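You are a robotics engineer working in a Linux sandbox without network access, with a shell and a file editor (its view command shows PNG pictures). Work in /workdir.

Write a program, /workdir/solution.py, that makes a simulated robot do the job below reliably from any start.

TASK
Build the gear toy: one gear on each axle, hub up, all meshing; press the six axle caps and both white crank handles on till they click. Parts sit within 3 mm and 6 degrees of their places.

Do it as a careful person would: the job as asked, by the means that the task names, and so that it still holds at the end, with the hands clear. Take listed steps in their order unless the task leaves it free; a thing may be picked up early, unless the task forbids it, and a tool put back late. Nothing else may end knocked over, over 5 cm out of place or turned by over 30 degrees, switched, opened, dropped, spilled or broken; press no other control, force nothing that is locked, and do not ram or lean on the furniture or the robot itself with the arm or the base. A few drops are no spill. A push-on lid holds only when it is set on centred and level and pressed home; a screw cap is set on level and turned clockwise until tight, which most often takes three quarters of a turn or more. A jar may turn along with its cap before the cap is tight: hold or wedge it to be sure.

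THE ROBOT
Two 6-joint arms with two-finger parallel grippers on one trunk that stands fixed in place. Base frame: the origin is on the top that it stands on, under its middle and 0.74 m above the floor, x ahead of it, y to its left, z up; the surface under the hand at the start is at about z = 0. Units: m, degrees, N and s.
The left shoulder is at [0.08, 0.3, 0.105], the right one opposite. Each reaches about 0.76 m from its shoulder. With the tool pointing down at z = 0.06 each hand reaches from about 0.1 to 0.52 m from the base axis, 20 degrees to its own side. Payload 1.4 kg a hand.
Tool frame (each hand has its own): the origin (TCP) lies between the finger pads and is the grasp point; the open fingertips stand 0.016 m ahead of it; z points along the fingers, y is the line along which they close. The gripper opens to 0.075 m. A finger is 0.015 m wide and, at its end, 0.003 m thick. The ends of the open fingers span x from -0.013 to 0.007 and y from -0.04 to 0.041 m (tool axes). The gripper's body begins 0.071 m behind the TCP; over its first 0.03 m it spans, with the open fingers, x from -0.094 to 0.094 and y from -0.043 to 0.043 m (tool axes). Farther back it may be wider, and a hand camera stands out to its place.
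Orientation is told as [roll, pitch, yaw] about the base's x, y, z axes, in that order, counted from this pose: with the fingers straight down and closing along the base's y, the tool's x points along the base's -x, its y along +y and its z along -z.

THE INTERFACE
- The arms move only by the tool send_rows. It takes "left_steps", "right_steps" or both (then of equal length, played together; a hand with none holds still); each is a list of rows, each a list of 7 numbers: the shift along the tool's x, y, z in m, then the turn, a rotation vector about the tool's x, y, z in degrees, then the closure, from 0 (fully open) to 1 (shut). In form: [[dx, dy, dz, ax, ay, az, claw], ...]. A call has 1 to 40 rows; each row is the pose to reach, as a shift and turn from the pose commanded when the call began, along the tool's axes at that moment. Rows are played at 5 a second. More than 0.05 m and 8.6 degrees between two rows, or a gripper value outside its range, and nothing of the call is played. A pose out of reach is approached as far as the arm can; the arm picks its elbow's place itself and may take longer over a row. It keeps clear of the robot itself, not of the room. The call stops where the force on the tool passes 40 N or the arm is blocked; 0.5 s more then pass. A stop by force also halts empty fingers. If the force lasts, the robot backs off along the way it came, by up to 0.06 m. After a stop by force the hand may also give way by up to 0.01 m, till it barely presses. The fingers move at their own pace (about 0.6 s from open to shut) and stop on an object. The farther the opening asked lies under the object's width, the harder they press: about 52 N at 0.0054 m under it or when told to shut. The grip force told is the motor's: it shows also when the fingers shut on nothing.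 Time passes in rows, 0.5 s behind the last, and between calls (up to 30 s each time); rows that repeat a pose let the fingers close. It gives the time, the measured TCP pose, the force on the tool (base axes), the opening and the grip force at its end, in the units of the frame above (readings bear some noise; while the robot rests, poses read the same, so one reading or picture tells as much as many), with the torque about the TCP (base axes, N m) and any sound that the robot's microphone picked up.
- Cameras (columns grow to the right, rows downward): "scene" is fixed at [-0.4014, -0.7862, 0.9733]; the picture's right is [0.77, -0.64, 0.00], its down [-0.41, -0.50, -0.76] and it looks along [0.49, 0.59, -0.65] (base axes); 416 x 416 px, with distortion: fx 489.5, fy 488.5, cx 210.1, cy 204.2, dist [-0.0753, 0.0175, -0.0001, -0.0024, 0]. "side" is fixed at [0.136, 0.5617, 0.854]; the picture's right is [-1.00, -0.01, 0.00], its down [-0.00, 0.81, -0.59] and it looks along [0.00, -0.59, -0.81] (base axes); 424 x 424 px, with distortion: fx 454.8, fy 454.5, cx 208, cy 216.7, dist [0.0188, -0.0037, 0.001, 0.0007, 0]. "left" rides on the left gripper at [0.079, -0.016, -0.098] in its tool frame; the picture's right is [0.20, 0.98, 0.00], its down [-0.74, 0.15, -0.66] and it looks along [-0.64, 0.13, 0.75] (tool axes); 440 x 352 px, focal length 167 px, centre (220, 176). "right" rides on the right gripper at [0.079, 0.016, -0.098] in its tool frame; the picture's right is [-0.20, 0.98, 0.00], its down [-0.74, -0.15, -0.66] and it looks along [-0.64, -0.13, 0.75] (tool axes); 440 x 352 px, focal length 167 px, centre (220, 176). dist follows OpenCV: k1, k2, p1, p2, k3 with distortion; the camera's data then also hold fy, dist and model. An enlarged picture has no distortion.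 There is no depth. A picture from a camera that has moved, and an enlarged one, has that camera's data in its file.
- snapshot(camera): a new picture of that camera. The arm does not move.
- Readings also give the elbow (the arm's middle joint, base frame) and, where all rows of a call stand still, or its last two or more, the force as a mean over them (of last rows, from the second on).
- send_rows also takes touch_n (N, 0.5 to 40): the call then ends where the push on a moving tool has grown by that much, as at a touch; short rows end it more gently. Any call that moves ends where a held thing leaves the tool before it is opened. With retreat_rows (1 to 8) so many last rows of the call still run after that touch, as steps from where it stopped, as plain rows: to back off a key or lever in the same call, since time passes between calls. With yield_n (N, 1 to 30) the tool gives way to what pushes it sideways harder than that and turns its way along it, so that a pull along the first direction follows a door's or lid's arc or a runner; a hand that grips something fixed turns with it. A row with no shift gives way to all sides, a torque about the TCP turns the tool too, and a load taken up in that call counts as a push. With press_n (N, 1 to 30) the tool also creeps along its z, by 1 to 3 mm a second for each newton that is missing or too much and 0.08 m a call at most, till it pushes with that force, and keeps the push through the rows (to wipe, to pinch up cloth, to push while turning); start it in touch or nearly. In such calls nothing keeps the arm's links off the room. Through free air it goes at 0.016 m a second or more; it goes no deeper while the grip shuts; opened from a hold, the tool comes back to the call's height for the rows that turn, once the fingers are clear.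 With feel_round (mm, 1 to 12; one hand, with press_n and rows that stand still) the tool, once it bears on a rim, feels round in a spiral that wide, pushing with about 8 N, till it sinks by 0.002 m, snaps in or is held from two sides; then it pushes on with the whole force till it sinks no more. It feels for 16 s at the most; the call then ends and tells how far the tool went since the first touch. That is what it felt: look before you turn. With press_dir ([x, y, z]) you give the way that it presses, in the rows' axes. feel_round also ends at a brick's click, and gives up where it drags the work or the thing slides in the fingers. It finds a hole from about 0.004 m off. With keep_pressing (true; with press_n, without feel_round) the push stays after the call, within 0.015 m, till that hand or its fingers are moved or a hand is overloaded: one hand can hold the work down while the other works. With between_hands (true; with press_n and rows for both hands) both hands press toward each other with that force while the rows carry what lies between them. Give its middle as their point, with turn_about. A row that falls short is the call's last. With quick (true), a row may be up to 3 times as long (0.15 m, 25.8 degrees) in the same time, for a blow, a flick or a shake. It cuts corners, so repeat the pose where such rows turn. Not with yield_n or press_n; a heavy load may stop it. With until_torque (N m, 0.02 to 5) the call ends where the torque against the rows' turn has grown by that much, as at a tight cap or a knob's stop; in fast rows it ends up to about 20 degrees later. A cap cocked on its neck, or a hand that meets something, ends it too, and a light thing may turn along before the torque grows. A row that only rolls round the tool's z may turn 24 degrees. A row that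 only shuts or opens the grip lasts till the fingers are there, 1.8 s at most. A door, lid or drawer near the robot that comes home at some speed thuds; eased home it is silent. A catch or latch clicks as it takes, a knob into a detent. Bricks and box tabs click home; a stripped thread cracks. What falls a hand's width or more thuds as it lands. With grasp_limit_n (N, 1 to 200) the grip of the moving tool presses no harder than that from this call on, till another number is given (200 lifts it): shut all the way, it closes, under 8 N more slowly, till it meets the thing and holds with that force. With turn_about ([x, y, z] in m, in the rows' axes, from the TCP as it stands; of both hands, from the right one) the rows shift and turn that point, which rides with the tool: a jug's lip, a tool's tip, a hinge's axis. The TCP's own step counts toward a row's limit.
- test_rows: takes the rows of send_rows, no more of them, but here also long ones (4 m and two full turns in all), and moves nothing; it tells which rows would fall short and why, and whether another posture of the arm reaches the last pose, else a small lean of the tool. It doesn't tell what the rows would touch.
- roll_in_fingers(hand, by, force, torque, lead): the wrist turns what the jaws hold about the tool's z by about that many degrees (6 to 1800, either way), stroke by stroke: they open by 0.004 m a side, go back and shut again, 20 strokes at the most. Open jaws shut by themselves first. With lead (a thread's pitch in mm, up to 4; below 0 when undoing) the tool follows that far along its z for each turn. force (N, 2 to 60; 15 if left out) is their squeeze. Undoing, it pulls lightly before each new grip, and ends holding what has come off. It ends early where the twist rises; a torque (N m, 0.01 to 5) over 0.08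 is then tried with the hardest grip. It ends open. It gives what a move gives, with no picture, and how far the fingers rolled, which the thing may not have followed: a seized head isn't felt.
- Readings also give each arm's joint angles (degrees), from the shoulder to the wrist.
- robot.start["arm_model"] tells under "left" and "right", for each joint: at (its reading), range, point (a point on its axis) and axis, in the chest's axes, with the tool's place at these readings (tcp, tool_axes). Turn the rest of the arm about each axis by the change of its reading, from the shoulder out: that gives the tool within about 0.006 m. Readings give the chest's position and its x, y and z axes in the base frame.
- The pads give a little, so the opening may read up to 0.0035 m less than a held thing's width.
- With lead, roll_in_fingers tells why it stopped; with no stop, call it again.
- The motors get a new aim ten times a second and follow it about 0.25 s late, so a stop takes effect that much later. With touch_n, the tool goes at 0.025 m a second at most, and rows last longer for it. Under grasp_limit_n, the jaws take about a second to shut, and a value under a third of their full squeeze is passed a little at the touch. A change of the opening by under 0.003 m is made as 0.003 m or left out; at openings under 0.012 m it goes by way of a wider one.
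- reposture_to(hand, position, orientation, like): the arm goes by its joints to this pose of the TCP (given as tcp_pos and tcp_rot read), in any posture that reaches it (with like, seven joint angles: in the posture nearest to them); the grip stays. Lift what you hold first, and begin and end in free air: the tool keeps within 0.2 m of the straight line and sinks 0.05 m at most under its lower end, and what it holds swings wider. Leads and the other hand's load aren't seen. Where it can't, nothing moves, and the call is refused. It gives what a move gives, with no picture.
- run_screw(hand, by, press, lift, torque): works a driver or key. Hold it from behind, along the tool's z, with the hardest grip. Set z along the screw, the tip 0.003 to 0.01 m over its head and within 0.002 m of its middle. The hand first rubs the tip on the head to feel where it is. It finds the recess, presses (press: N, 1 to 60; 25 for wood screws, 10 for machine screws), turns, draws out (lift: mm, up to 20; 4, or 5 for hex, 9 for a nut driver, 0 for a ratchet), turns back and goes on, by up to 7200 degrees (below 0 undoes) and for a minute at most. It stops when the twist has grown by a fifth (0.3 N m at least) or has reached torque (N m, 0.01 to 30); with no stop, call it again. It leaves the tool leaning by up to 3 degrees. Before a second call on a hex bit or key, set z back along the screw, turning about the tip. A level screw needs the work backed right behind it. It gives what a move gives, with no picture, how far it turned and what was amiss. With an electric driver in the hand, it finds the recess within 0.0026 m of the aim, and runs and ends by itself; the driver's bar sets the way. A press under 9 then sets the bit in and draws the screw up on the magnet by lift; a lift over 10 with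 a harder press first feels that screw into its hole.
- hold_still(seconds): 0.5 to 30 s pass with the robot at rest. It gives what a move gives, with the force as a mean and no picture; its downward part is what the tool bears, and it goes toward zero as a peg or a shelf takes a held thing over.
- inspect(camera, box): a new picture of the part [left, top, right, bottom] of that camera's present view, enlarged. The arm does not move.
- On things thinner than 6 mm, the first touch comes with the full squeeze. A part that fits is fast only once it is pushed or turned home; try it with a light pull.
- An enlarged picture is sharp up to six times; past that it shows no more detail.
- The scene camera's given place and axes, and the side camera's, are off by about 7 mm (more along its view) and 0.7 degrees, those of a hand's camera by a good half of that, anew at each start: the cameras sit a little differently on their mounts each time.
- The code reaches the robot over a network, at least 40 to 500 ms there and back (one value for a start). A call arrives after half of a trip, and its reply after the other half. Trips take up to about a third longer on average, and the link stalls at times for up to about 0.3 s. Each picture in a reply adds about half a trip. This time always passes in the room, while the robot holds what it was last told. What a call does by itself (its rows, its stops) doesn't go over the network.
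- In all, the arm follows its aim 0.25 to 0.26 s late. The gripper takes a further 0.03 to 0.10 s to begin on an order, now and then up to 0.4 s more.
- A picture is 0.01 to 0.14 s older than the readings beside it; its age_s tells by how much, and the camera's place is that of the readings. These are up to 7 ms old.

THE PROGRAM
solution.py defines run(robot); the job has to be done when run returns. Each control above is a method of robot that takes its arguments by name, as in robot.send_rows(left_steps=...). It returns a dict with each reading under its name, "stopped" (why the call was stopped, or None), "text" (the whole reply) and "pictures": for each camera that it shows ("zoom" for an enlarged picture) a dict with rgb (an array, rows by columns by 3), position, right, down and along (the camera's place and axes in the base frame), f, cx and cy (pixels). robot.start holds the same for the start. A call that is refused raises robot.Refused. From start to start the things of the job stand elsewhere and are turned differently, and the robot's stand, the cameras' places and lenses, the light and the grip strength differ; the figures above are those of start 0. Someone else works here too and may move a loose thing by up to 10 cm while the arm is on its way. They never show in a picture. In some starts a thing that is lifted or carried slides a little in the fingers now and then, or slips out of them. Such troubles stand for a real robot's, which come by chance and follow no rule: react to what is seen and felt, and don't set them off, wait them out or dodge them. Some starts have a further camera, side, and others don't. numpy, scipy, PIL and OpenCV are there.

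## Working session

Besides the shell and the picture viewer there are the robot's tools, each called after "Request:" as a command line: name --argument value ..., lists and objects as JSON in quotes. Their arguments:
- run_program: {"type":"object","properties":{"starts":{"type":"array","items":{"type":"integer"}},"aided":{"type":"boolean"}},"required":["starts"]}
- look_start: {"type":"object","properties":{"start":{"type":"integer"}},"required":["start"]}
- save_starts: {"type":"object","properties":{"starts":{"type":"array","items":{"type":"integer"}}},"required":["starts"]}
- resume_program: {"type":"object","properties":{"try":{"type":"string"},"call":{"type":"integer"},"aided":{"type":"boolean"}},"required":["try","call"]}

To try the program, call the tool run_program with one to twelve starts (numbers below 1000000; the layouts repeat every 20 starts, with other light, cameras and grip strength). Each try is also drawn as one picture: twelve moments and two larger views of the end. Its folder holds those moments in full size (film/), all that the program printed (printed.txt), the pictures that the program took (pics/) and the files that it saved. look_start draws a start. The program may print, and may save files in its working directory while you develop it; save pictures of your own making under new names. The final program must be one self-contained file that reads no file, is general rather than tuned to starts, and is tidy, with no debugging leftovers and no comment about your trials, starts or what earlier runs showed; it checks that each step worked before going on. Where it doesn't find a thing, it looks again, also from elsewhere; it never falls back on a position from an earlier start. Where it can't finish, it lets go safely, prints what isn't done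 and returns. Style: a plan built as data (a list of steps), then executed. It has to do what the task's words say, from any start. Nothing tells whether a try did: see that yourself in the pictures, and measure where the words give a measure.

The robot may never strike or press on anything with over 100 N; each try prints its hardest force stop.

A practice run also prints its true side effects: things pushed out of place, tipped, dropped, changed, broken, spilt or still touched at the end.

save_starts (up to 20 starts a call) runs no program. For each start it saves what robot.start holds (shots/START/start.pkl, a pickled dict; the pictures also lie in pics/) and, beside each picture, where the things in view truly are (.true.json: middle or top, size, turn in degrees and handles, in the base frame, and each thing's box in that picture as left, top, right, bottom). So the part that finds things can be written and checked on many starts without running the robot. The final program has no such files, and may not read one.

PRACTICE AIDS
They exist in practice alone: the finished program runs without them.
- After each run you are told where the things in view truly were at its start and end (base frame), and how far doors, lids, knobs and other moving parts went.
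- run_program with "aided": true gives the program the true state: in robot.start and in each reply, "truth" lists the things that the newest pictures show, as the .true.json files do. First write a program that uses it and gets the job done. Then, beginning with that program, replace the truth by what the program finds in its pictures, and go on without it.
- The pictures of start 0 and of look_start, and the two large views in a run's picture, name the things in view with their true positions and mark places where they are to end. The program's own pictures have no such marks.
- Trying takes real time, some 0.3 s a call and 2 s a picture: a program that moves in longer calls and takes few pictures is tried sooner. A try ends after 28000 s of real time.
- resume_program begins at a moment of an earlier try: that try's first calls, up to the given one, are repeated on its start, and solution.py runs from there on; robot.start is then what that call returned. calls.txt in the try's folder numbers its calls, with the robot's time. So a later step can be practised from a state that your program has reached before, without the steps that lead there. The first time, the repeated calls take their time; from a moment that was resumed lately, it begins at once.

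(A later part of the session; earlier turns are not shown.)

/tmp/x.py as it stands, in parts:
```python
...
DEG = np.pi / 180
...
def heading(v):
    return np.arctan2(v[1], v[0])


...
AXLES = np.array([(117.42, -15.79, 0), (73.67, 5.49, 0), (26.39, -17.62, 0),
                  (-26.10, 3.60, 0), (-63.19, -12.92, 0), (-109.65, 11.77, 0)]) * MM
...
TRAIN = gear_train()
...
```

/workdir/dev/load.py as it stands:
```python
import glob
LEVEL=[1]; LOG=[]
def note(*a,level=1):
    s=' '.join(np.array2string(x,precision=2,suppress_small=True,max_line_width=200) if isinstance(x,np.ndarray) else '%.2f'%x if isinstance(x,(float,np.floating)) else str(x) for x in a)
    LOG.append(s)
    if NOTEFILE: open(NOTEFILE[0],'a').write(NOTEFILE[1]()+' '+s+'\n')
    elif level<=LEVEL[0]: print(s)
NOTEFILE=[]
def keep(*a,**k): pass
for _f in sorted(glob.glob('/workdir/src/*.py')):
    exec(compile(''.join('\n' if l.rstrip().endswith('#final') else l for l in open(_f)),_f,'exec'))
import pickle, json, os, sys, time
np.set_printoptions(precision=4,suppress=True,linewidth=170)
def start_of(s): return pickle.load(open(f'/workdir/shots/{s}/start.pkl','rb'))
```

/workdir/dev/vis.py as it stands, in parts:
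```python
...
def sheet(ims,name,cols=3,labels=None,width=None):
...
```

Request:
run_program --starts '[40,43,44,48,49,51,52,53,54,55,56,58]'

```text
start 40: the program ran to its end; ended at 1063 s after 855 calls; force stops 0; side effects: none; picture: runs/018_start40/film.png
truly, at the start (base frame, m): gear toy base middle [0.34, -0.04, 0.037], turned -90.0 degrees; toy gear middle [0.425, -0.328, 0.022], turned 0.0 degrees; toy gear middle [0.275, 0.17, 0.022], turned -40.0 degrees; toy gear middle [0.266, -0.251, 0.022], turned -24.0 degrees; toy gear middle [0.397, 0.285, 0.022], turned -106.0 degrees; toy gear middle [0.255, -0.361, 0.022], turned 138.0 degrees; toy gear middle [0.3, 0.27, 0.022], turned 160.0 degrees; axle cap middle [0.212, 0.226, 0.016], turned 139.0 degrees; axle cap middle [0.152, 0.049, 0.007], turned -131.0 degrees; axle cap middle [0.093, 0.009, 0.007], turned 107.0 degrees; axle cap middle [0.113, -0.109, 0.007], turned 41.0 degrees; axle cap middle [0.043, -0.152, 0.007], turned 62.0 degrees; axle cap middle [0.132, 0.013, 0.007], turned 53.0 degrees; crank handle middle [0.541, -0.192, 0.007], turned 155.0 degrees; crank handle middle [0.42, -0.252, 0.016], turned 103.0 degrees; folded red t-shirt middle [0.28, 0.485, 0.031], turned -89.0 degrees
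truly, at the end (base frame, m): gear toy base middle [0.34, -0.04, 0.037], turned -90.0 degrees; toy gear middle [0.352, 0.069, 0.044], turned 52.0 degrees; toy gear middle [0.327, 0.023, 0.044], turned -65.0 degrees; toy gear middle [0.343, -0.014, 0.044], turned 6.0 degrees; toy gear middle [0.323, -0.066, 0.044], turned 172.0 degrees; toy gear middle [0.345, -0.113, 0.044], turned -168.0 degrees; toy gear middle [0.324, -0.157, 0.044], turned 113.0 degrees; axle cap middle [0.322, -0.066, 0.065], turned 140.0 degrees; axle cap middle [0.344, -0.014, 0.065], turned -162.0 degrees; axle cap middle [0.327, 0.023, 0.065], turned 26.0 degrees; axle cap middle [0.345, -0.114, 0.065], turned 13.0 degrees; axle cap middle [0.324, -0.157, 0.065], turned -56.0 degrees; axle cap middle [0.352, 0.07, 0.065], turned 71.0 degrees; crank handle middle [0.302, -0.063, 0.065], turned -164.0 degrees; crank handle middle [0.365, 0.086, 0.065], turned -140.0 degrees; folded red t-shirt middle [0.28, 0.485, 0.031], turned -89.0 degrees
The gear toy is built.

start 43: the program ran to its end; ended at 936 s after 830 calls; force stops 0; side effects: none; picture: runs/018_start43/film.png
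truly, at the start (base frame, m): gear toy base middle [0.39, -0.09, 0.037], turned -90.0 degrees; toy gear middle [0.506, -0.362, 0.022], turned 36.0 degrees; toy gear middle [0.368, 0.131, 0.022], turned -35.0 degrees; toy gear middle [0.325, -0.31, 0.022], turned 10.0 degrees; toy gear middle [0.48, 0.185, 0.022], turned 29.0 degrees; toy gear middle [0.353, -0.432, 0.022], turned 168.0 degrees; toy gear middle [0.344, 0.256, 0.022], turned -39.0 degrees; axle cap middle [0.271, 0.265, 0.016], turned 103.0 degrees; axle cap middle [0.204, 0.103, 0.011], turned -51.0 degrees; axle cap middle [0.218, -0.196, 0.016], turned -12.0 degrees; axle cap middle [0.219, -0.132, 0.016], turned 162.0 degrees; axle cap middle [0.237, -0.071, 0.016], turned -1.0 degrees; axle cap middle [0.284, -0.079, 0.016], turned 72.0 degrees; crank handle middle [0.49, -0.037, 0.016], turned 1.0 degrees; crank handle middle [0.522, -0.016, 0.015], turned -90.0 degrees; folded red t-shirt middle [0.33, 0.435, 0.031], turned -89.0 degrees
truly, at the end (base frame, m): gear toy base middle [0.39, -0.09, 0.037], turned -90.0 degrees; toy gear middle [0.402, 0.019, 0.044], turned 92.0 degrees; toy gear middle [0.377, -0.027, 0.044], turned -70.0 degrees; toy gear middle [0.394, -0.064, 0.044], turned 42.0 degrees; toy gear middle [0.372, -0.116, 0.044], turned -12.0 degrees; toy gear middle [0.396, -0.164, 0.044], turned -128.0 degrees; toy gear middle [0.374, -0.208, 0.044], turned -95.0 degrees; axle cap middle [0.402, 0.02, 0.065], turned 68.0 degrees; axle cap middle [0.377, -0.027, 0.065], turned -143.0 degrees; axle cap middle [0.374, -0.207, 0.065], turned -22.0 degrees; axle cap middle [0.394, -0.064, 0.065], turned 141.0 degrees; axle cap middle [0.396, -0.164, 0.065], turned -32.0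 degrees; axle cap middle [0.372, -0.116, 0.065], turned 62.0 degrees; crank handle middle [0.393, -0.121, 0.065], turned -94.0 degrees; crank handle middle [0.401, 0.041, 0.065], turned -145.0 degrees; folded red t-shirt middle [0.33, 0.435, 0.031], turned -89.0 degrees
The gear toy is built.

start 44: the program ran to its end; ended at 1036 s after 873 calls; force stops 0; side effects: none; picture: runs/018_start44/film.png
truly, at the start (base frame, m): gear toy base middle [0.439, -0.087, 0.036], turned -179.0 degrees; toy gear middle [0.417, -0.302, 0.022], turned 89.0 degrees; toy gear middle [0.316, 0.172, 0.022], turned -27.0 degrees; toy gear middle [0.325, -0.21, 0.022], turned 10.0 degrees; toy gear middle [0.428, 0.273, 0.022], turned 3.0 degrees; toy gear middle [0.264, -0.284, 0.022], turned 2.0 degrees; toy gear middle [0.422, 0.382, 0.022], turned 178.0 degrees; axle cap middle [0.219, 0.134, 0.016], turned 1.0 degrees; axle cap middle [0.227, 0.25, 0.016], turned 175.0 degrees; axle cap middle [0.168, -0.049, 0.007], turned -28.0 degrees; axle cap middle [0.231, 0.003, 0.016], turned 71.0 degrees; axle cap middle [0.245, -0.065, 0.016], turned -113.0 degrees; axle cap middle [0.293, 0.009, 0.016], turned -179.0 degrees; crank handle middle [0.548, 0.05, 0.007], turned 1.0 degrees; crank handle middle [0.379, -0.184, 0.016], turned -167.0 degrees; blue t-shirt middle [0.364, -0.533, 0.032], its own corners (two of the hem, then the upper outer ends) [[0.359, -0.454, 0.001], [0.369, -0.526, 0.001], [0.266, -0.583, 0.001], [0.441, -0.478, 0.001]], the middle of its top edge [0.342, -0.617, 0.005], 20% lying open
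truly, at the end (base frame, m): gear toy base middle [0.44, -0.087, 0.036], turned -179.0 degrees; toy gear middle [0.55, -0.097, 0.042], turned 113.0 degrees; toy gear middle [0.502, -0.074, 0.042], turned -88.0 degrees; toy gear middle [0.465, -0.09, 0.043], turned 50.0 degrees; toy gear middle [0.413, -0.07, 0.043], turned -38.0 degrees; toy gear middle [0.366, -0.093, 0.044], turned 35.0 degrees; toy gear middle [0.322, -0.073, 0.044], turned 103.0 degrees; axle cap middle [0.466, -0.09, 0.064], turned -40.0 degrees; axle cap middle [0.549, -0.098, 0.063], turned 80.0 degrees; axle cap middle [0.322, -0.073, 0.065], turned -48.0 degrees; axle cap middle [0.413, -0.07, 0.064], turned 43.0 degrees; axle cap middle [0.366, -0.093, 0.065], turned -130.0 degrees; axle cap middle [0.503, -0.073, 0.063], turned 150.0 degrees; crank handle middle [0.43, -0.083, 0.064], turned -90.0 degrees; crank handle middle [0.541, -0.078, 0.063], turned -75.0 degrees; folded red t-shirt middle [0.33, 0.535, 0.031], turned -89.0 degrees
The gear toy is built.

start 48: the program ran to its end; ended at 1194 s after 921 calls; force stops 0; side effects: none; picture: runs/018_start48/film.png
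truly, at the start (base frame, m): gear toy base middle [0.39, -0.04, 0.037], turned -90.0 degrees; toy gear middle [0.505, -0.355, 0.022], turned 80.0 degrees; toy gear middle [0.532, 0.121, 0.02], turned -135.0 degrees; toy gear middle [0.356, -0.252, 0.022], turned -97.0 degrees; toy gear middle [0.5, 0.274, 0.022], turned -121.0 degrees; toy gear middle [0.3, -0.352, 0.022], turned 36.0 degrees; toy gear middle [0.342, 0.249, 0.022], turned -81.0 degrees; axle cap middle [0.218, 0.188, 0.016], turned 123.0 degrees; axle cap middle [0.271, 0.168, 0.016], turned -85.0 degrees; axle cap middle [0.235, -0.073, 0.016], turned 122.0 degrees; axle cap middle [0.163, -0.048, 0.007], turned -69.0 degrees; axle cap middle [0.234, -0.23, 0.016], turned 138.0 degrees; crank handle middle [0.419, 0.151, 0.016], turned -159.0 degrees; crank handle middle [0.514, -0.105, 0.016], turned -73.0 degrees; folded red t-shirt middle [0.33, 0.485, 0.031], turned -89.0 degrees; folded red t-shirt middle [0.34, 0.489, 0.01], turned -91.0 degrees
truly, at the end (base frame, m): gear toy base middle [0.39, -0.04, 0.037], turned -90.0 degrees; toy gear middle [0.402, 0.069, 0.044], turned 86.0 degrees; toy gear middle [0.377, 0.023, 0.044], turned -107.0 degrees; toy gear middle [0.394, -0.014, 0.044], turned -55.0 degrees; toy gear middle [0.373, -0.066, 0.044], turned 172.0 degrees; toy gear middle [0.395, -0.113, 0.044], turned 83.0 degrees; toy gear middle [0.374, -0.157, 0.044], turned -116.0 degrees; axle cap middle [0.377, 0.023, 0.065], turned 91.0 degrees; axle cap middle [0.393, -0.014, 0.065], turned -95.0 degrees; axle cap middle [0.372, -0.066, 0.065], turned 111.0 degrees; axle cap middle [0.374, -0.157, 0.065], turned -120.0 degrees; axle cap middle [0.402, 0.07, 0.065], turned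 120.0 degrees; axle cap middle [0.395, -0.114, 0.065], turned -167.0 degrees; crank handle middle [0.351, -0.064, 0.065], turned 126.0 degrees; crank handle middle [0.403, 0.091, 0.065], turned -157.0 degrees; folded red t-shirt middle [0.33, 0.485, 0.031], turned -89.0 degrees
yellow gear at axle 5: the left arm was stopped
The gear toy is built.

start 49: the program ran to its end; ended at 1294 s after 845 calls; force stops 0; side effects: none; picture: runs/018_start49/film.png
truly, at the start (base frame, m): gear toy base middle [0.354, -0.01, 0.037], turned 92.0 degrees; toy gear middle [0.462, -0.334, 0.022], turned -176.0 degrees; toy gear middle [0.484, 0.137, 0.019], turned 32.0 degrees; toy gear middle [0.275, -0.26, 0.022], turned 10.0 degrees; toy gear middle [0.452, 0.224, 0.022], turned -93.0 degrees; toy gear middle [0.29, -0.358, 0.022], turned -67.0 degrees; toy gear middle [0.329, 0.27, 0.022], turned 108.0 degrees; axle cap middle [0.189, 0.218, 0.016], turned 98.0 degrees; axle cap middle [0.199, 0.142, 0.016], turned 60.0 degrees; axle cap middle [0.197, -0.113, 0.016], turned -91.0 degrees; axle cap middle [0.097, -0.054, 0.007], turned -169.0 degrees; axle cap middle [0.137, -0.05, 0.007], turned 135.0 degrees; axle cap middle [0.053, -0.105, 0.007], turned 57.0 degrees; crank handle middle [0.484, -0.092, 0.007], turned 0.0 degrees; crank handle middle [0.469, -0.231, 0.015], turned -85.0 degrees; folded red t-shirt middle [0.28, 0.485, 0.031], turned -89.0 degrees
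truly, at the end (base frame, m): gear toy base middle [0.354, -0.01, 0.037], turned 92.0 degrees; toy gear middle [0.346, -0.12, 0.044], turned -134.0 degrees; toy gear middle [0.369, -0.072, 0.044], turned -12.0 degrees; toy gear middle [0.351, -0.036, 0.044], turned 40.0 degrees; toy gear middle [0.37, 0.018, 0.044], turned -101.0 degrees; toy gear middle [0.346, 0.064, 0.044], turned 14.0 degrees; toy gear middle [0.366, 0.108, 0.044], turned 92.0 degrees; axle cap middle [0.37, 0.017, 0.065], turned 136.0 degrees; axle cap middle [0.365, 0.108, 0.065], turned 79.0 degrees; axle cap middle [0.346, 0.064, 0.065], turned -60.0 degrees; axle cap middle [0.369, -0.072, 0.065], turned -140.0 degrees; axle cap middle [0.346, -0.12, 0.065], turned -68.0 degrees; axle cap middle [0.351, -0.036, 0.065], turned 74.0 degrees; crank handle middle [0.331, -0.135, 0.065], turned -138.0 degrees; crank handle middle [0.366, -0.003, 0.065], turned -56.0 degrees; folded red t-shirt middle [0.28, 0.485, 0.031], turned -89.0 degrees
The gear toy is built.

start 51: the program ran to its end; ended at 1003 s after 882 calls; force stops 0; side effects: none; picture: runs/018_start51/film.png
truly, at the start (base frame, m): gear toy base middle [0.389, 0.075, 0.037], turned -89.0 degrees; toy gear middle [0.429, -0.218, 0.022], turned -22.0 degrees; toy gear middle [0.32, 0.283, 0.022], turned -39.0 degrees; toy gear middle [0.329, -0.147, 0.022], turned 11.0 degrees; toy gear middle [0.526, 0.307, 0.021], turned 50.0 degrees; toy gear middle [0.327, -0.267, 0.022], turned 52.0 degrees; toy gear middle [0.389, 0.393, 0.022], turned 155.0 degrees; axle cap middle [0.276, 0.335, 0.016], turned -46.0 degrees; axle cap middle [0.233, 0.185, 0.016], turned 147.0 degrees; axle cap middle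 [0.295, 0.038, 0.016], turned -102.0 degrees; axle cap middle [0.266, -0.081, 0.016], turned 88.0 degrees; axle cap middle [0.221, 0.107, 0.016], turned 82.0 degrees; axle cap middle [0.226, -0.019, 0.016], turned -49.0 degrees; crank handle middle [0.494, 0.133, 0.016], turned -49.0 degrees; crank handle middle [0.566, -0.121, 0.007], turned 146.0 degrees; blue t-shirt middle [0.364, -0.483, 0.032], its own corners (two of the hem, then the upper outer ends) [[0.359, -0.404, 0.001], [0.369, -0.476, 0.001], [0.266, -0.533, 0.001], [0.441, -0.428, 0.001]], the middle of its top edge [0.342, -0.567, 0.005], 20% lying open
truly, at the end (base frame, m): gear toy base middle [0.399, 0.046, 0.037], turned -89.0 degrees; toy gear middle [0.407, 0.156, 0.044], turned 10.0 degrees; toy gear middle [0.385, 0.109, 0.044], turned -59.0 degrees; toy gear middle [0.402, 0.073, 0.044], turned 34.0 degrees; toy gear middle [0.381, 0.019, 0.044], turned 20.0 degrees; toy gear middle [0.406, -0.027, 0.044], turned 81.0 degrees; toy gear middle [0.386, -0.071, 0.044], turned 91.0 degrees; axle cap middle [0.402, 0.072, 0.065], turned -86.0 degrees; axle cap middle [0.384, 0.109, 0.065], turned 146.0 degrees; axle cap middle [0.382, 0.019, 0.065], turned -94.0 degrees; axle cap middle [0.408, 0.156, 0.065], turned 129.0 degrees; axle cap middle [0.406, -0.027, 0.065], turned 55.0 degrees; axle cap middle [0.386, -0.072, 0.065], turned -79.0 degrees; crank handle middle [0.429, 0.16, 0.065], turned -106.0 degrees; crank handle middle [0.402, 0.027, 0.065], turned 170.0 degrees; blue t-shirt middle [0.364, -0.483, 0.032], its own corners (two of the hem, then the upper outer ends) [[0.359, -0.404, 0.001], [0.369, -0.476, 0.001], [0.266, -0.533, 0.001], [0.441, -0.428, 0.001]], the middle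 of its top edge [0.342, -0.567, 0.005], 20% lying open
The gear toy is built.

start 52: the program ran to its end; ended at 1256 s after 1007 calls; force stops 0; side effects: none; picture: runs/018_start52/film.png
truly, at the start (base frame, m): gear toy base middle [0.34, -0.04, 0.037], turned -90.0 degrees; toy gear middle [0.487, -0.305, 0.02], turned -38.0 degrees; toy gear middle [0.29, 0.161, 0.022], turned 58.0 degrees; toy gear middle [0.302, -0.247, 0.022], turned 10.0 degrees; toy gear middle [0.39, 0.2, 0.022], turned 60.0 degrees; toy gear middle [0.274, -0.456, 0.013], turned 93.0 degrees; toy gear middle [0.328, 0.316, 0.022], turned 92.0 degrees; axle cap middle [0.231, 0.143, 0.016], turned 71.0 degrees; axle cap middle [0.173, 0.097, 0.016], turned -121.0 degrees; axle cap middle [0.18, -0.228, 0.016], turned -43.0 degrees; axle cap middle [0.133, -0.076, 0.007], turned 102.0 degrees; axle cap middle [0.135, -0.138, 0.007], turned -105.0 degrees; axle cap middle [0.124, -0.003, 0.009], turned -100.0 degrees; crank handle middle [0.489, -0.076, 0.011], turned 91.0 degrees; crank handle middle [0.462, -0.211, 0.016], turned 127.0 degrees; folded red t-shirt middle [0.28, 0.485, 0.031], turned -89.0 degrees
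truly, at the end (base frame, m): gear toy base middle [0.34, -0.04, 0.037], turned -90.0 degrees; toy gear middle [0.351, 0.07, 0.044], turned 11.0 degrees; toy gear middle [0.327, 0.023, 0.044], turned 27.0 degrees; toy gear middle [0.344, -0.013, 0.044], turned 36.0 degrees; toy gear middle [0.322, -0.066, 0.044], turned -13.0 degrees; toy gear middle [0.345, -0.113, 0.044], turned 156.0 degrees; toy gear middle [0.324, -0.157, 0.044], turned 38.0 degrees; axle cap middle [0.322, -0.066, 0.065], turned 27.0 degrees; axle cap middle [0.324, -0.157, 0.065], turned -166.0 degrees; axle cap middle [0.345, -0.114, 0.065], turned -91.0 degrees; axle cap middle [0.352, 0.07, 0.065], turned -5.0 degrees; axle cap middle [0.327, 0.023, 0.065], turned 142.0 degrees; axle cap middle [0.344, -0.014, 0.065], turned 171.0 degrees; crank handle middle [0.372, 0.074, 0.065], turned 85.0 degrees; crank handle middle [0.343, -0.071, 0.065], turned 105.0 degrees; folded red t-shirt middle [0.28, 0.485, 0.031], turned -89.0 degrees
axle cap at axle 6: the right arm finds no free way
The gear toy is built.

start 53: the program ran to its end; ended at 1290 s after 887 calls; force stops 0; side effects: none; picture: runs/018_start53/film.png
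truly, at the start (base frame, m): gear toy base middle [0.4, -0.097, 0.037], turned -91.0 degrees; toy gear middle [0.527, -0.377, 0.022], turned -32.0 degrees; toy gear middle [0.338, 0.114, 0.022], turned -41.0 degrees; toy gear middle [0.519, -0.234, 0.022], turned 55.0 degrees; toy gear middle [0.533, 0.188, 0.022], turned 68.0 degrees; toy gear middle [0.356, -0.484, 0.02], turned 30.0 degrees; toy gear middle [0.424, 0.255, 0.022], turned -55.0 degrees; axle cap middle [0.204, 0.118, 0.007], turned 45.0 degrees; axle cap middle [0.266, 0.16, 0.016], turned -131.0 degrees; axle cap middle [0.248, -0.267, 0.016], turned 118.0 degrees; axle cap middle [0.285, -0.087, 0.016], turned 175.0 degrees; axle cap middle [0.233, -0.119, 0.016], turned -138.0 degrees; axle cap middle [0.132, -0.143, 0.007], turned -133.0 degrees; crank handle middle [0.487, -0.119, 0.016], turned 61.0 degrees; crank handle middle [0.418, -0.297, 0.016], turned -90.0 degrees; folded red t-shirt middle [0.33, 0.435, 0.031], turned -89.0 degrees
truly, at the end (base frame, m): gear toy base middle [0.4, -0.097, 0.037], turned -91.0 degrees; toy gear middle [0.413, 0.012, 0.044], turned 50.0 degrees; toy gear middle [0.388, -0.034, 0.044], turned -63.0 degrees; toy gear middle [0.404, -0.071, 0.044], turned 64.0 degrees; toy gear middle [0.381, -0.123, 0.044], turned -10.0 degrees; toy gear middle [0.405, -0.171, 0.044], turned 80.0 degrees; toy gear middle [0.382, -0.214, 0.044], turned -116.0 degrees; axle cap middle [0.388, -0.034, 0.065], turned 17.0 degrees; axle cap middle [0.404, -0.071, 0.065], turned -166.0 degrees; axle cap middle [0.413, 0.012, 0.065], turned 166.0 degrees; axle cap middle [0.404, -0.171, 0.065], turned 155.0 degrees; axle cap middle [0.382, -0.214, 0.065], turned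 -170.0 degrees; axle cap middle [0.382, -0.123, 0.065], turned 156.0 degrees; crank handle middle [0.426, 0.028, 0.065], turned 84.0 degrees; crank handle middle [0.402, -0.127, 0.065], turned -145.0 degrees; folded red t-shirt middle [0.33, 0.435, 0.031], turned -89.0 degrees
The gear toy is built.

start 54: the program ran to its end; ended at 1025 s after 839 calls; force stops 0; side effects: none; picture: runs/018_start54/film.png
truly, at the start (base frame, m): gear toy base middle [0.34, -0.04, 0.037], turned -90.0 degrees; toy gear middle [0.488, -0.272, 0.02], turned 67.0 degrees; toy gear middle [0.275, 0.17, 0.022], turned -40.0 degrees; toy gear middle [0.335, -0.258, 0.022], turned 95.0 degrees; toy gear middle [0.485, 0.209, 0.02], turned 115.0 degrees; toy gear middle [0.246, -0.374, 0.022], turned 135.0 degrees; toy gear middle [0.272, 0.325, 0.022], turned 177.0 degrees; axle cap middle [0.133, 0.097, 0.007], turned 121.0 degrees; axle cap middle [0.229, -0.238, 0.016], turned 92.0 degrees; axle cap middle [0.151, -0.123, 0.007], turned 79.0 degrees; axle cap middle [0.156, -0.033, 0.011], turned -13.0 degrees; axle cap middle [0.206, -0.201, 0.016], turned -172.0 degrees; axle cap middle [0.198, -0.056, 0.016], turned -150.0 degrees; crank handle middle [0.453, -0.148, 0.016], turned 97.0 degrees; crank handle middle [0.469, -0.113, 0.016], turned -178.0 degrees; folded red t-shirt middle [0.28, 0.485, 0.031], turned -89.0 degrees
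truly, at the end (base frame, m): gear toy base middle [0.34, -0.04, 0.037], turned -90.0 degrees; toy gear middle [0.352, 0.07, 0.044], turned 91.0 degrees; toy gear middle [0.328, 0.023, 0.044], turned -63.0 degrees; toy gear middle [0.344, -0.013, 0.044], turned 124.0 degrees; toy gear middle [0.323, -0.066, 0.044], turned 86.0 degrees; toy gear middle [0.346, -0.113, 0.044], turned -172.0 degrees; toy gear middle [0.325, -0.157, 0.044], turned 90.0 degrees; axle cap middle [0.346, -0.113, 0.065], turned 71.0 degrees; axle cap middle [0.344, -0.014, 0.065], turned 83.0 degrees; axle cap middle [0.327, 0.024, 0.065], turned 127.0 degrees; axle cap middle [0.352, 0.07, 0.065], turned -127.0 degrees; axle cap middle [0.323, -0.066, 0.065], turned 155.0 degrees; axle cap middle [0.324, -0.157, 0.065], turned -167.0 degrees; crank handle middle [0.324, -0.045, 0.065], turned 117.0 degrees; crank handle middle [0.352, 0.091, 0.065], turned 150.0 degrees; folded red t-shirt middle [0.28, 0.485, 0.031], turned -89.0 degrees
purple gear at axle 1: the left arm was stopped
axle cap at axle 1: the axle cap is no longer where it was
The gear toy is built.

start 55: the program ran to its end; ended at 1424 s after 1064 calls; force stops 0; side effects: none; picture: runs/018_start55/film.png
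truly, at the start (base frame, m): gear toy base middle [0.389, 0.069, 0.037], turned -91.0 degrees; toy gear middle [0.423, -0.259, 0.022], turned 25.0 degrees; toy gear middle [0.327, 0.279, 0.022], turned -41.0 degrees; toy gear middle [0.32, -0.15, 0.022], turned 9.0 degrees; toy gear middle [0.515, 0.376, 0.022], turned 166.0 degrees; toy gear middle [0.302, -0.292, 0.022], turned 15.0 degrees; toy gear middle [0.326, 0.415, 0.022], turned -128.0 degrees; axle cap middle [0.243, 0.271, 0.016], turned 86.0 degrees; axle cap middle [0.192, -0.047, 0.009], turned 81.0 degrees; axle cap middle [0.183, -0.015, 0.007], turned -43.0 degrees; axle cap middle [0.255, -0.013, 0.016], turned -26.0 degrees; axle cap middle [0.28, 0.029, 0.016], turned -76.0 degrees; crank handle middle [0.397, 0.275, 0.016], turned -30.0 degrees; crank handle middle [0.533, -0.039, 0.007], turned 1.0 degrees; blue t-shirt middle [0.364, -0.483, 0.032], its own corners (two of the hem, then the upper outer ends) [[0.359, -0.404, 0.001], [0.369, -0.476, 0.001], [0.266, -0.533, 0.001], [0.441, -0.428, 0.001]], the middle of its top edge [0.342, -0.567, 0.005], 20% lying open; kit board middle [0.369, 0.069, 0.005], turned -91.0 degrees
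truly, at the end (base frame, m): gear toy base middle [0.389, 0.069, 0.037], turned -91.0 degrees; toy gear middle [0.402, 0.178, 0.044], turned 70.0 degrees; toy gear middle [0.377, 0.132, 0.044], turned -64.0 degrees; toy gear middle [0.392, 0.095, 0.044], turned 36.0 degrees; toy gear middle [0.371, 0.042, 0.044], turned 104.0 degrees; toy gear middle [0.393, -0.005, 0.044], turned 43.0 degrees; toy gear middle [0.371, -0.048, 0.044], turned 167.0 degrees; axle cap middle [0.371, 0.043, 0.065], turned 36.0 degrees; axle cap middle [0.402, 0.178, 0.065], turned 124.0 degrees; axle cap middle [0.393, 0.095, 0.065], turned 6.0 degrees; axle cap middle [0.377, 0.132, 0.065], turned -163.0 degrees; axle cap middle [0.371, -0.048, 0.065], turned -43.0 degrees; axle cap middle [0.393, -0.005, 0.065], turned -65.0 degrees; crank handle middle [0.365, 0.063, 0.065], turned -117.0 degrees; crank handle middle [0.409, 0.198, 0.065], turned -85.0 degrees; blue t-shirt middle [0.364, -0.483, 0.032], its own corners (two of the hem, then the upper outer ends) [[0.359, -0.404, 0.001], [0.369, -0.476, 0.001], [0.266, -0.533, 0.001], [0.441, -0.428, 0.001]], the middle of its top edge [0.342, -0.567, 0.005], 20% lying open
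purple gear at axle 1: the purple gear is no longer where it was
axle cap at axle 6: the right hand finds no way to go on
The gear toy is built.

start 56: the program ran to its end; ended at 1291 s after 853 calls; force stops 0; side effects: none; picture: runs/018_start56/film.png
truly, at the start (base frame, m): gear toy base middle [0.39, 0.06, 0.037], turned -90.0 degrees; toy gear middle [0.412, -0.323, 0.022], turned -104.0 degrees; toy gear middle [0.354, 0.273, 0.022], turned 105.0 degrees; toy gear middle [0.325, -0.16, 0.022], turned 10.0 degrees; toy gear middle [0.489, 0.29, 0.022], turned -81.0 degrees; toy gear middle [0.325, -0.243, 0.022], turned -13.0 degrees; toy gear middle [0.415, 0.4, 0.022], turned -58.0 degrees; axle cap middle [0.217, 0.182, 0.016], turned -107.0 degrees; axle cap middle [0.265, 0.305, 0.016], turned -115.0 degrees; axle cap middle [0.178, 0.099, 0.009], turned 73.0 degrees; axle cap middle [0.237, -0.088, 0.016], turned -172.0 degrees; axle cap middle [0.183, -0.026, 0.007], turned -164.0 degrees; axle cap middle [0.233, 0.046, 0.016], turned -143.0 degrees; crank handle middle [0.576, 0.074, 0.007], turned -25.0 degrees; crank handle middle [0.511, 0.193, 0.016], turned -12.0 degrees; blue t-shirt middle [0.364, -0.483, 0.032], its own corners (two of the hem, then the upper outer ends) [[0.359, -0.404, 0.001], [0.369, -0.476, 0.001], [0.266, -0.533, 0.001], [0.441, -0.428, 0.001]], the middle of its top edge [0.342, -0.567, 0.005], 20% lying open
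truly, at the end (base frame, m): gear toy base middle [0.39, 0.06, 0.037], turned -90.0 degrees; toy gear middle [0.401, 0.17, 0.044], turned 7.0 degrees; toy gear middle [0.377, 0.124, 0.044], turned 75.0 degrees; toy gear middle [0.394, 0.086, 0.044], turned 36.0 degrees; toy gear middle [0.372, 0.034, 0.044], turned -81.0 degrees; toy gear middle [0.395, -0.013, 0.044], turned 12.0 degrees; toy gear middle [0.374, -0.057, 0.044], turned -116.0 degrees; axle cap middle [0.377, 0.123, 0.065], turned -105.0 degrees; axle cap middle [0.393, 0.086, 0.065], turned -151.0 degrees; axle cap middle [0.402, 0.17, 0.065], turned 90.0 degrees; axle cap middle [0.374, -0.057, 0.065], turned 179.0 degrees; axle cap middle [0.395, -0.014, 0.065], turned -135.0 degrees; axle cap middle [0.372, 0.034, 0.065], turned -124.0 degrees; crank handle middle [0.423, 0.172, 0.065], turned -103.0 degrees; crank handle middle [0.375, 0.013, 0.065], turned -131.0 degrees; blue t-shirt middle [0.364, -0.483, 0.032], its own corners (two of the hem, then the upper outer ends) [[0.359, -0.404, 0.001], [0.369, -0.476, 0.001], [0.266, -0.533, 0.001], [0.441, -0.428, 0.001]], the middle of its top edge [0.342, -0.567, 0.005], 20% lying open
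crank handle at axle 6: the left hand finds no way to go on
The gear toy is built.

start 58: the program ran to its end; ended at 1200 s after 882 calls; force stops 0; side effects: none; picture: runs/018_start58/film.png
truly, at the start (base frame, m): gear toy base middle [0.51, 0.078, 0.036], turned 169.0 degrees; toy gear middle [0.52, -0.275, 0.022], turned 81.0 degrees; toy gear middle [0.325, 0.22, 0.022], turned -40.0 degrees; toy gear middle [0.475, -0.13, 0.022], turned 97.0 degrees; toy gear middle [0.508, 0.323, 0.022], turned -130.0 degrees; toy gear middle [0.337, -0.35, 0.022], turned -21.0 degrees; toy gear middle [0.32, 0.341, 0.022], turned -141.0 degrees; axle cap middle [0.229, 0.229, 0.016], turned 120.0 degrees; axle cap middle [0.234, 0.071, 0.016], turned 31.0 degrees; axle cap middle [0.221, -0.123, 0.016], turned -7.0 degrees; axle cap middle [0.144, -0.012, 0.007], turned 50.0 degrees; axle cap middle [0.286, -0.105, 0.016], turned -104.0 degrees; axle cap middle [0.264, 0.021, 0.016], turned 124.0 degrees; crank handle middle [0.502, -0.051, 0.016], turned -172.0 degrees; crank handle middle [0.533, -0.093, 0.013], turned 32.0 degrees; blue t-shirt middle [0.364, -0.533, 0.032], its own corners (two of the hem, then the upper outer ends) [[0.359, -0.454, 0.001], [0.369, -0.526, 0.001], [0.266, -0.583, 0.001], [0.441, -0.478, 0.001]], the middle of its top edge [0.342, -0.617, 0.005], 20% lying open
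truly, at the end (base frame, m): gear toy base middle [0.51, 0.078, 0.036], turned 169.0 degrees; toy gear middle [0.615, 0.045, 0.041], turned 148.0 degrees; toy gear middle [0.574, 0.078, 0.041], turned -31.0 degrees; toy gear middle [0.535, 0.069, 0.042], turned 118.0 degrees; toy gear middle [0.488, 0.1, 0.043], turned 178.0 degrees; toy gear middle [0.437, 0.086, 0.043], turned 21.0 degrees; toy gear middle [0.398, 0.115, 0.044], turned -168.0 degrees; axle cap middle [0.616, 0.046, 0.062], turned 111.0 degrees; axle cap middle [0.398, 0.116, 0.065], turned 55.0 degrees; axle cap middle [0.575, 0.079, 0.062], turned 46.0 degrees; axle cap middle [0.437, 0.087, 0.065], turned 87.0 degrees; axle cap middle [0.535, 0.069, 0.063], turned -73.0 degrees; axle cap middle [0.488, 0.1, 0.064], turned 151.0 degrees; crank handle middle [0.467, 0.101, 0.064], turned -165.0 degrees; crank handle middle [0.598, 0.057, 0.062], turned 96.0 degrees; folded red t-shirt middle [0.33, 0.535, 0.031], turned -89.0 degrees
The gear toy is built.
```

```bash
cd /workdir/runs; ls 018_start48 018_start48/film | head -40; grep -n -i -E "stop|block|reach" 018_start48/calls.txt | head -5 | cut -c1-400; grep -n -i -E "stop|block|reach" 018_start54/calls.txt | head -5 | cut -c1-400; head -c 600 018_start48/calls.txt; ls 018_start48/pics | head -8;  ls 018_start48/pics | tail -4
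```

```text
018_start48:
calls.txt
film
film.png
pics
printed.txt
solution.py

018_start48/film:
00_0s.png
01_38s.png
02_91s.png
03_130s.png
04_187s.png
05_289s.png
06_402s.png
07_614s.png
08_725s.png
09_848s.png
10_1049s.png
11_1194s.png
1 0.8 s reposture_to
2 2.5 s send_rows
3 2.6 s inspect
4 2.9 s inspect
5 3.9 s reposture_to
6 5.6 s send_rows
7 5.7 s inspect
8 5.9 s inspect
9 6.2 s test_rows
10 10.1 s send_rows
11 10.2 s inspect
12 11.3 s inspect
13 12.4 s send_rows
14 12.6 s inspect
15 13.7 s inspect
16 15.1 s send_rows
17 15.3 s inspect
18 16.3 s inspect
19 18.3 s send_rows
20 18.4 s inspect
21 19.5 s inspect
22 21.5 s send_rows
23 21.6 s inspect
24 22.5 s inspect
25 25.3 s send_rows
26 25.4 s inspect
27 26.3 s inspect
28 28.6 s send_rows
29 28.7 s inspect
30 29.9 s inspect
31 31.9 s send_rows
32 32.1 s inspect
33 33.1 s 000_left.json
000_left.png
000_right.json
000_right.png
000_scene.json
000_scene.png
000_side.json
000_side.png
965_zoom.json
965_zoom.png
966_zoom.json
966_zoom.png
```

View /workdir/runs/018_start55/film.png

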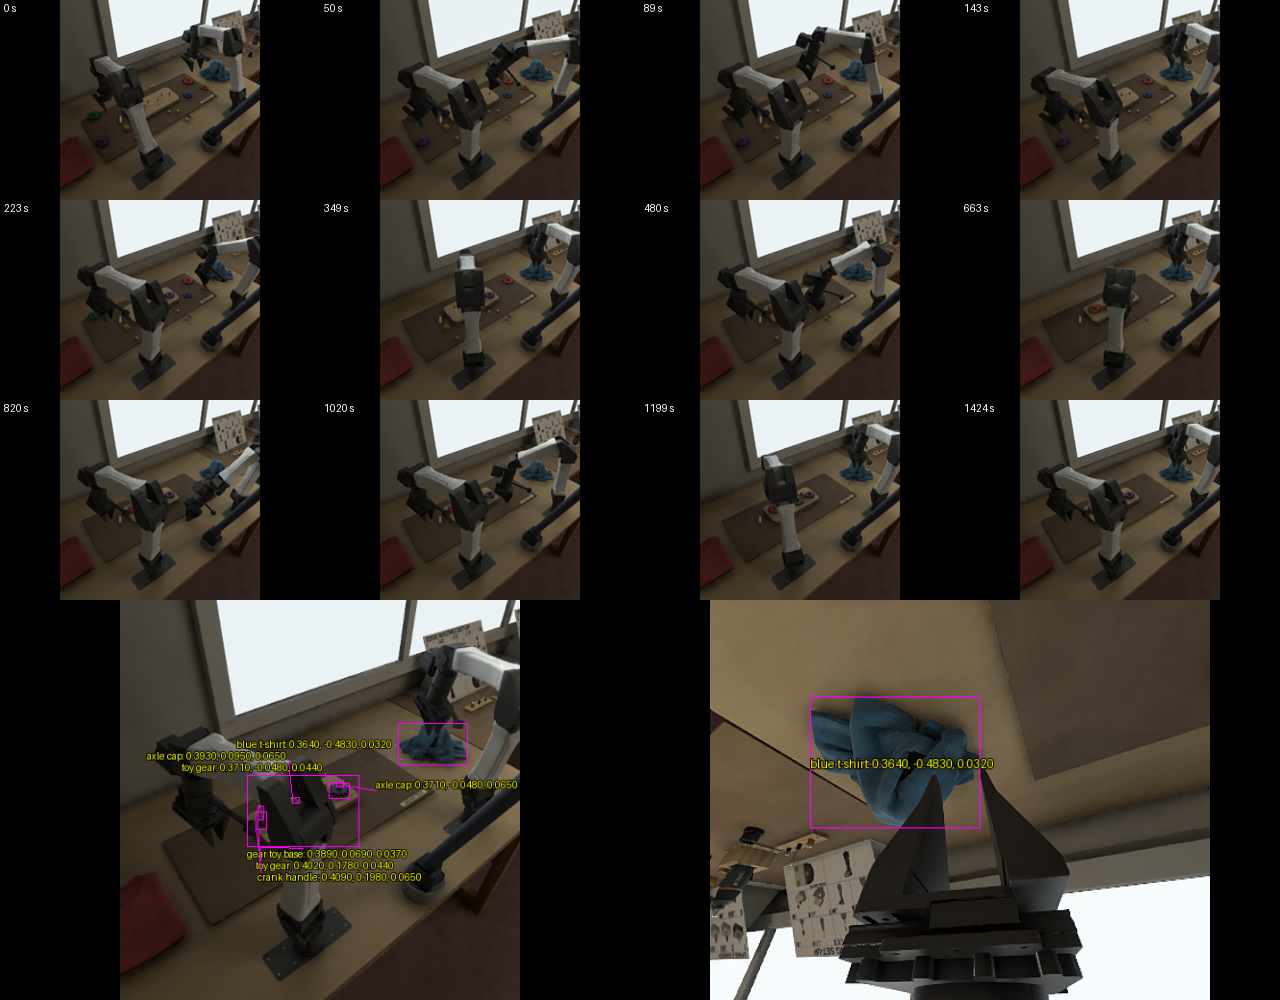

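```bash
cd /workdir/dev; cat > lastpics.py <<'E'
from vis import *
run=sys.argv[1]; ims=[];L=[]
for d in sorted(glob.glob(f'/workdir/runs/{run}_start*')):
    f=sorted(glob.glob(d+'/pics/*_zoom.png'),key=lambda f:int(os.path.basename(f).split('_')[0]))[-1]
    ims.append(cv2.imread(f)[...,::-1]); L.append(d.split('_')[-1])
sheet(ims,'a',4,L,width=400)
E
python lastpics.py 018
cat > mesh.py <<'E'
import re,sys,numpy as np
# lines: start: base x y yaw | six gears x y yaw (red-green order as listed)
TEETH={}
def check(name,g):
    # listed order is the train order from one end; teeth by spacing
    teeth=[16,10,8,18,10,14]
    return
E
python - <<'E'
from load import *
print([(g.name,g.teeth) for g in TRAIN])
D={40:[(.352,.069,52),(.327,.023,-65),(.343,-.014,6),(.323,-.066,172),(.345,-.113,-168),(.324,-.157,113),-90],
43:[(0,0,92),(0,0,-70),(0,0,42),(0,0,-12),(0,0,-128),(0,0,-95),-90],
44:[(0,0,113),(0,0,-88),(0,0,50),(0,0,-38),(0,0,35),(0,0,103),-179],
48:[(0,0,86),(0,0,-107),(0,0,-55),(0,0,172),(0,0,83),(0,0,-116),-90],
49:[(0,0,-134),(0,0,-12),(0,0,40),(0,0,-101),(0,0,14),(0,0,92),92],
51:[(0,0,10),(0,0,-59),(0,0,34),(0,0,20),(0,0,81),(0,0,91),-89],
52:[(0,0,11),(0,0,27),(0,0,36),(0,0,-13),(0,0,156),(0,0,38),-90],
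53:[(0,0,50),(0,0,-63),(0,0,64),(0,0,-10),(0,0,80),(0,0,-116),-91],
54:[(0,0,91),(0,0,-63),(0,0,124),(0,0,86),(0,0,-172),(0,0,90),-90],
55:[(0,0,70),(0,0,-64),(0,0,36),(0,0,104),(0,0,43),(0,0,167),-91],
56:[(0,0,7),(0,0,75),(0,0,36),(0,0,-81),(0,0,12),(0,0,-116),-90],
58:[(0,0,148),(0,0,-31),(0,0,118),(0,0,178),(0,0,21),(0,0,-168),169]}
for s,d in D.items():
    yaw=[g[2] for g in d[:6]][::-1]; out=[]
    for i in range(5):
        line=heading(AXLES[i+1]-AXLES[i])/DEG+d[6]
        ph=(yaw[i]-line)*TRAIN[i].teeth+(yaw[i+1]-line-180)*TRAIN[i+1].teeth
        out.append(round((ph-180+180)%360-180))
    print(s,out)
E
```

```text
[('purple gear', 14), ('orange gear', 10), ('green gear', 16), ('blue gear', 12), ('yellow gear', 8), ('red gear', 18)]
40 [-15, 35, 20, -28, 64]
43 [-7, 11, 28, 4, 24]
44 [51, -61, 40, -64, 52]
48 [9, 25, 8, -16, -20]
49 [23, -45, -36, 44, -32]
51 [-17, 67, 56, -24, 50]
52 [15, -45, -60, -12, 62]
53 [3, -11, -8, -16, 70]
54 [-17, 59, 60, -36, 62]
55 [-5, 3, 40, 0, 62]
56 [19, -53, -68, 12, 14]
58 [5, -33, -32, 8, 10]
```

View /workdir/view/a.png

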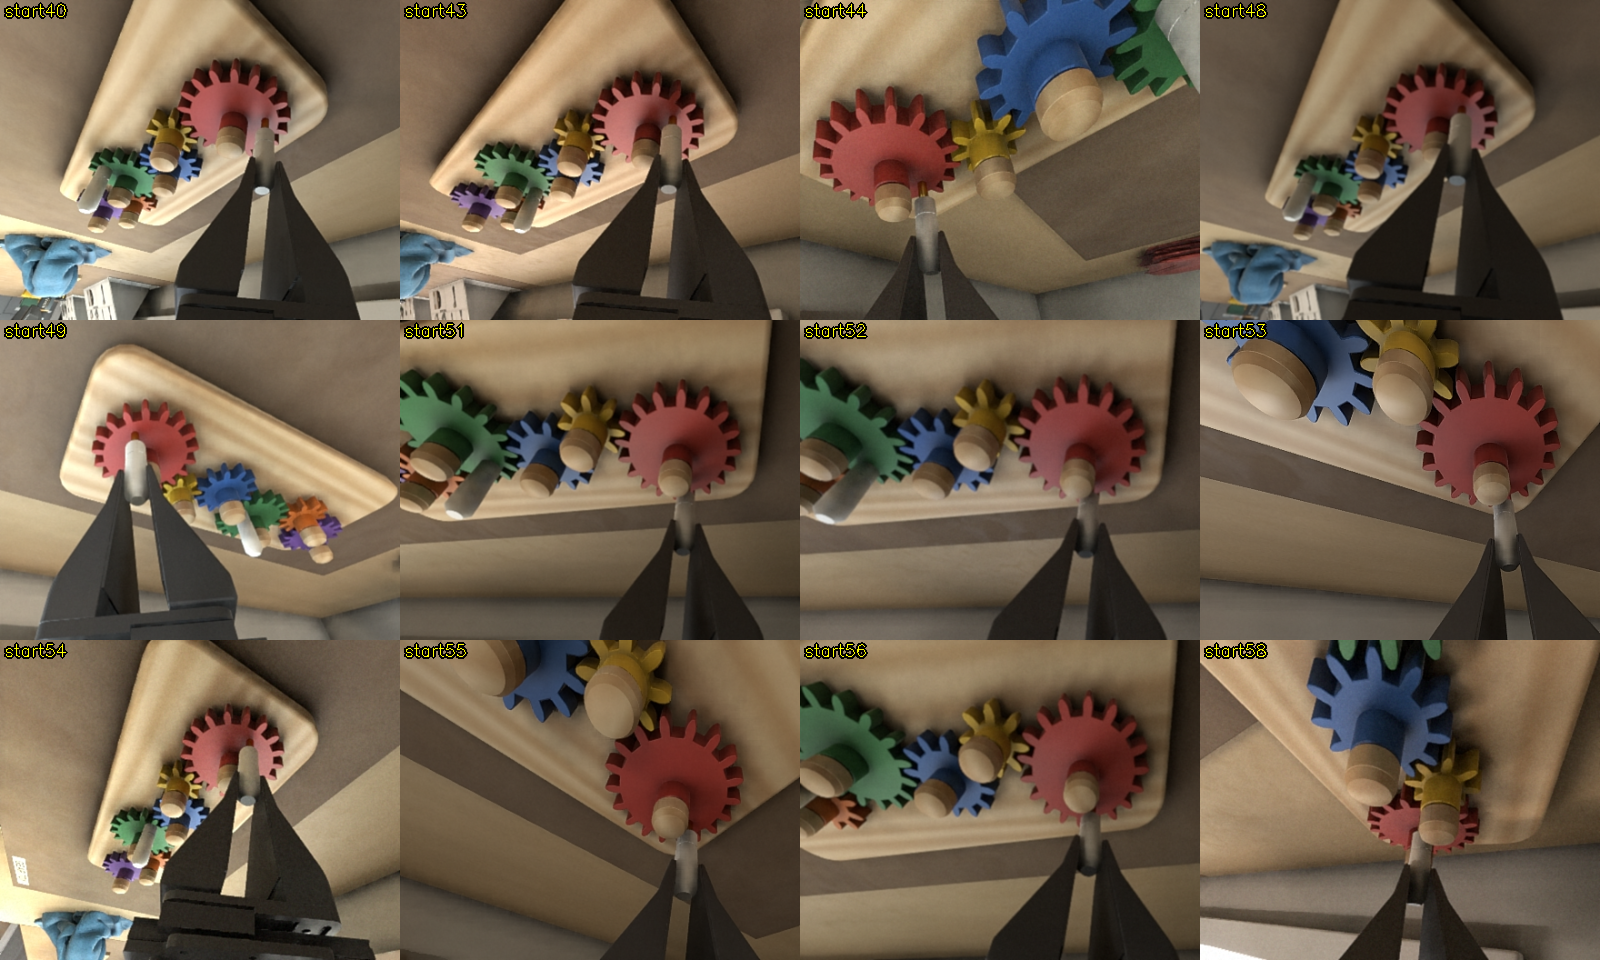

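```bash
cd /workdir/dev; cat > t64.py <<'E'
from vis import *
def strip(run,lo,hi,n=12):
    fs=sorted(glob.glob(f'/workdir/runs/{run}/pics/*_zoom.png'),key=lambda f:int(os.path.basename(f).split('_')[0]))
    fs=[f for f in fs if lo<=int(os.path.basename(f).split('_')[0])<=hi]
    return [cv2.imread(f)[...,::-1] for f in fs],[run[-2:]+':'+os.path.basename(f)[:-9] for f in fs]
if __name__=='__main__':
    ims,L=strip(sys.argv[1],int(sys.argv[2]),int(sys.argv[3])); print(len(ims))
    sheet(ims,'a',8,L,width=200)
E
python t64.py 018_start48 330 450; cat ../runs/018_start48/pics/965_zoom.json | head -c 500
```

```text
32
{"position": [0.334, 0.1739, 0.1702], "right": [0.7396, 0.6707, -0.0576], "down": [0.4038, -0.3736, 0.835], "along": [0.5385, -0.6409, -0.5471], "f": 695.9, "cx": 216.9, "cy": 317.0, "age_s": 0.043}
```

View /workdir/view/a.png

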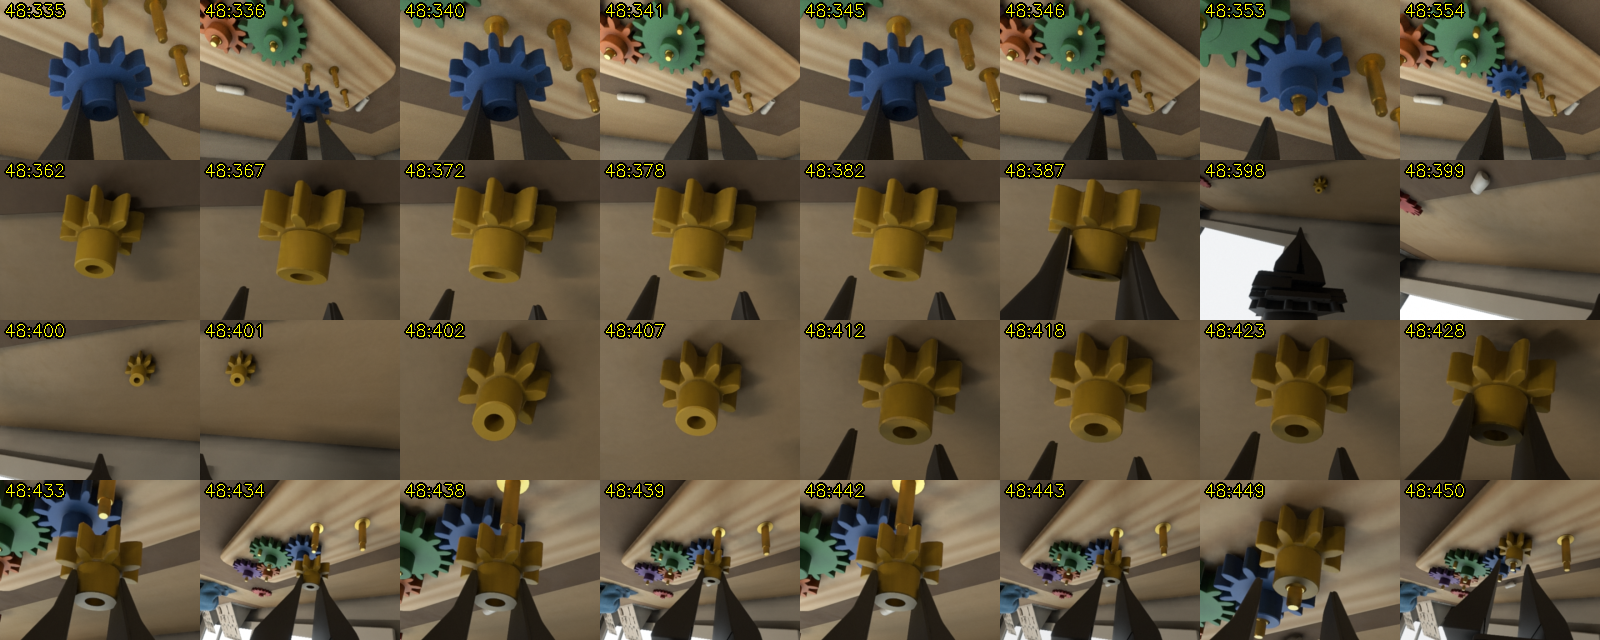

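```bash
cd /workdir/dev; python - <<'E'
from t64 import *
ims,L=strip('018_start54',150,260); print(len(ims),L[0],L[-1]); sheet(ims[-40:],'a',8,L[-40:],width=200)
E
```

```text
39 54:150 54:260
```

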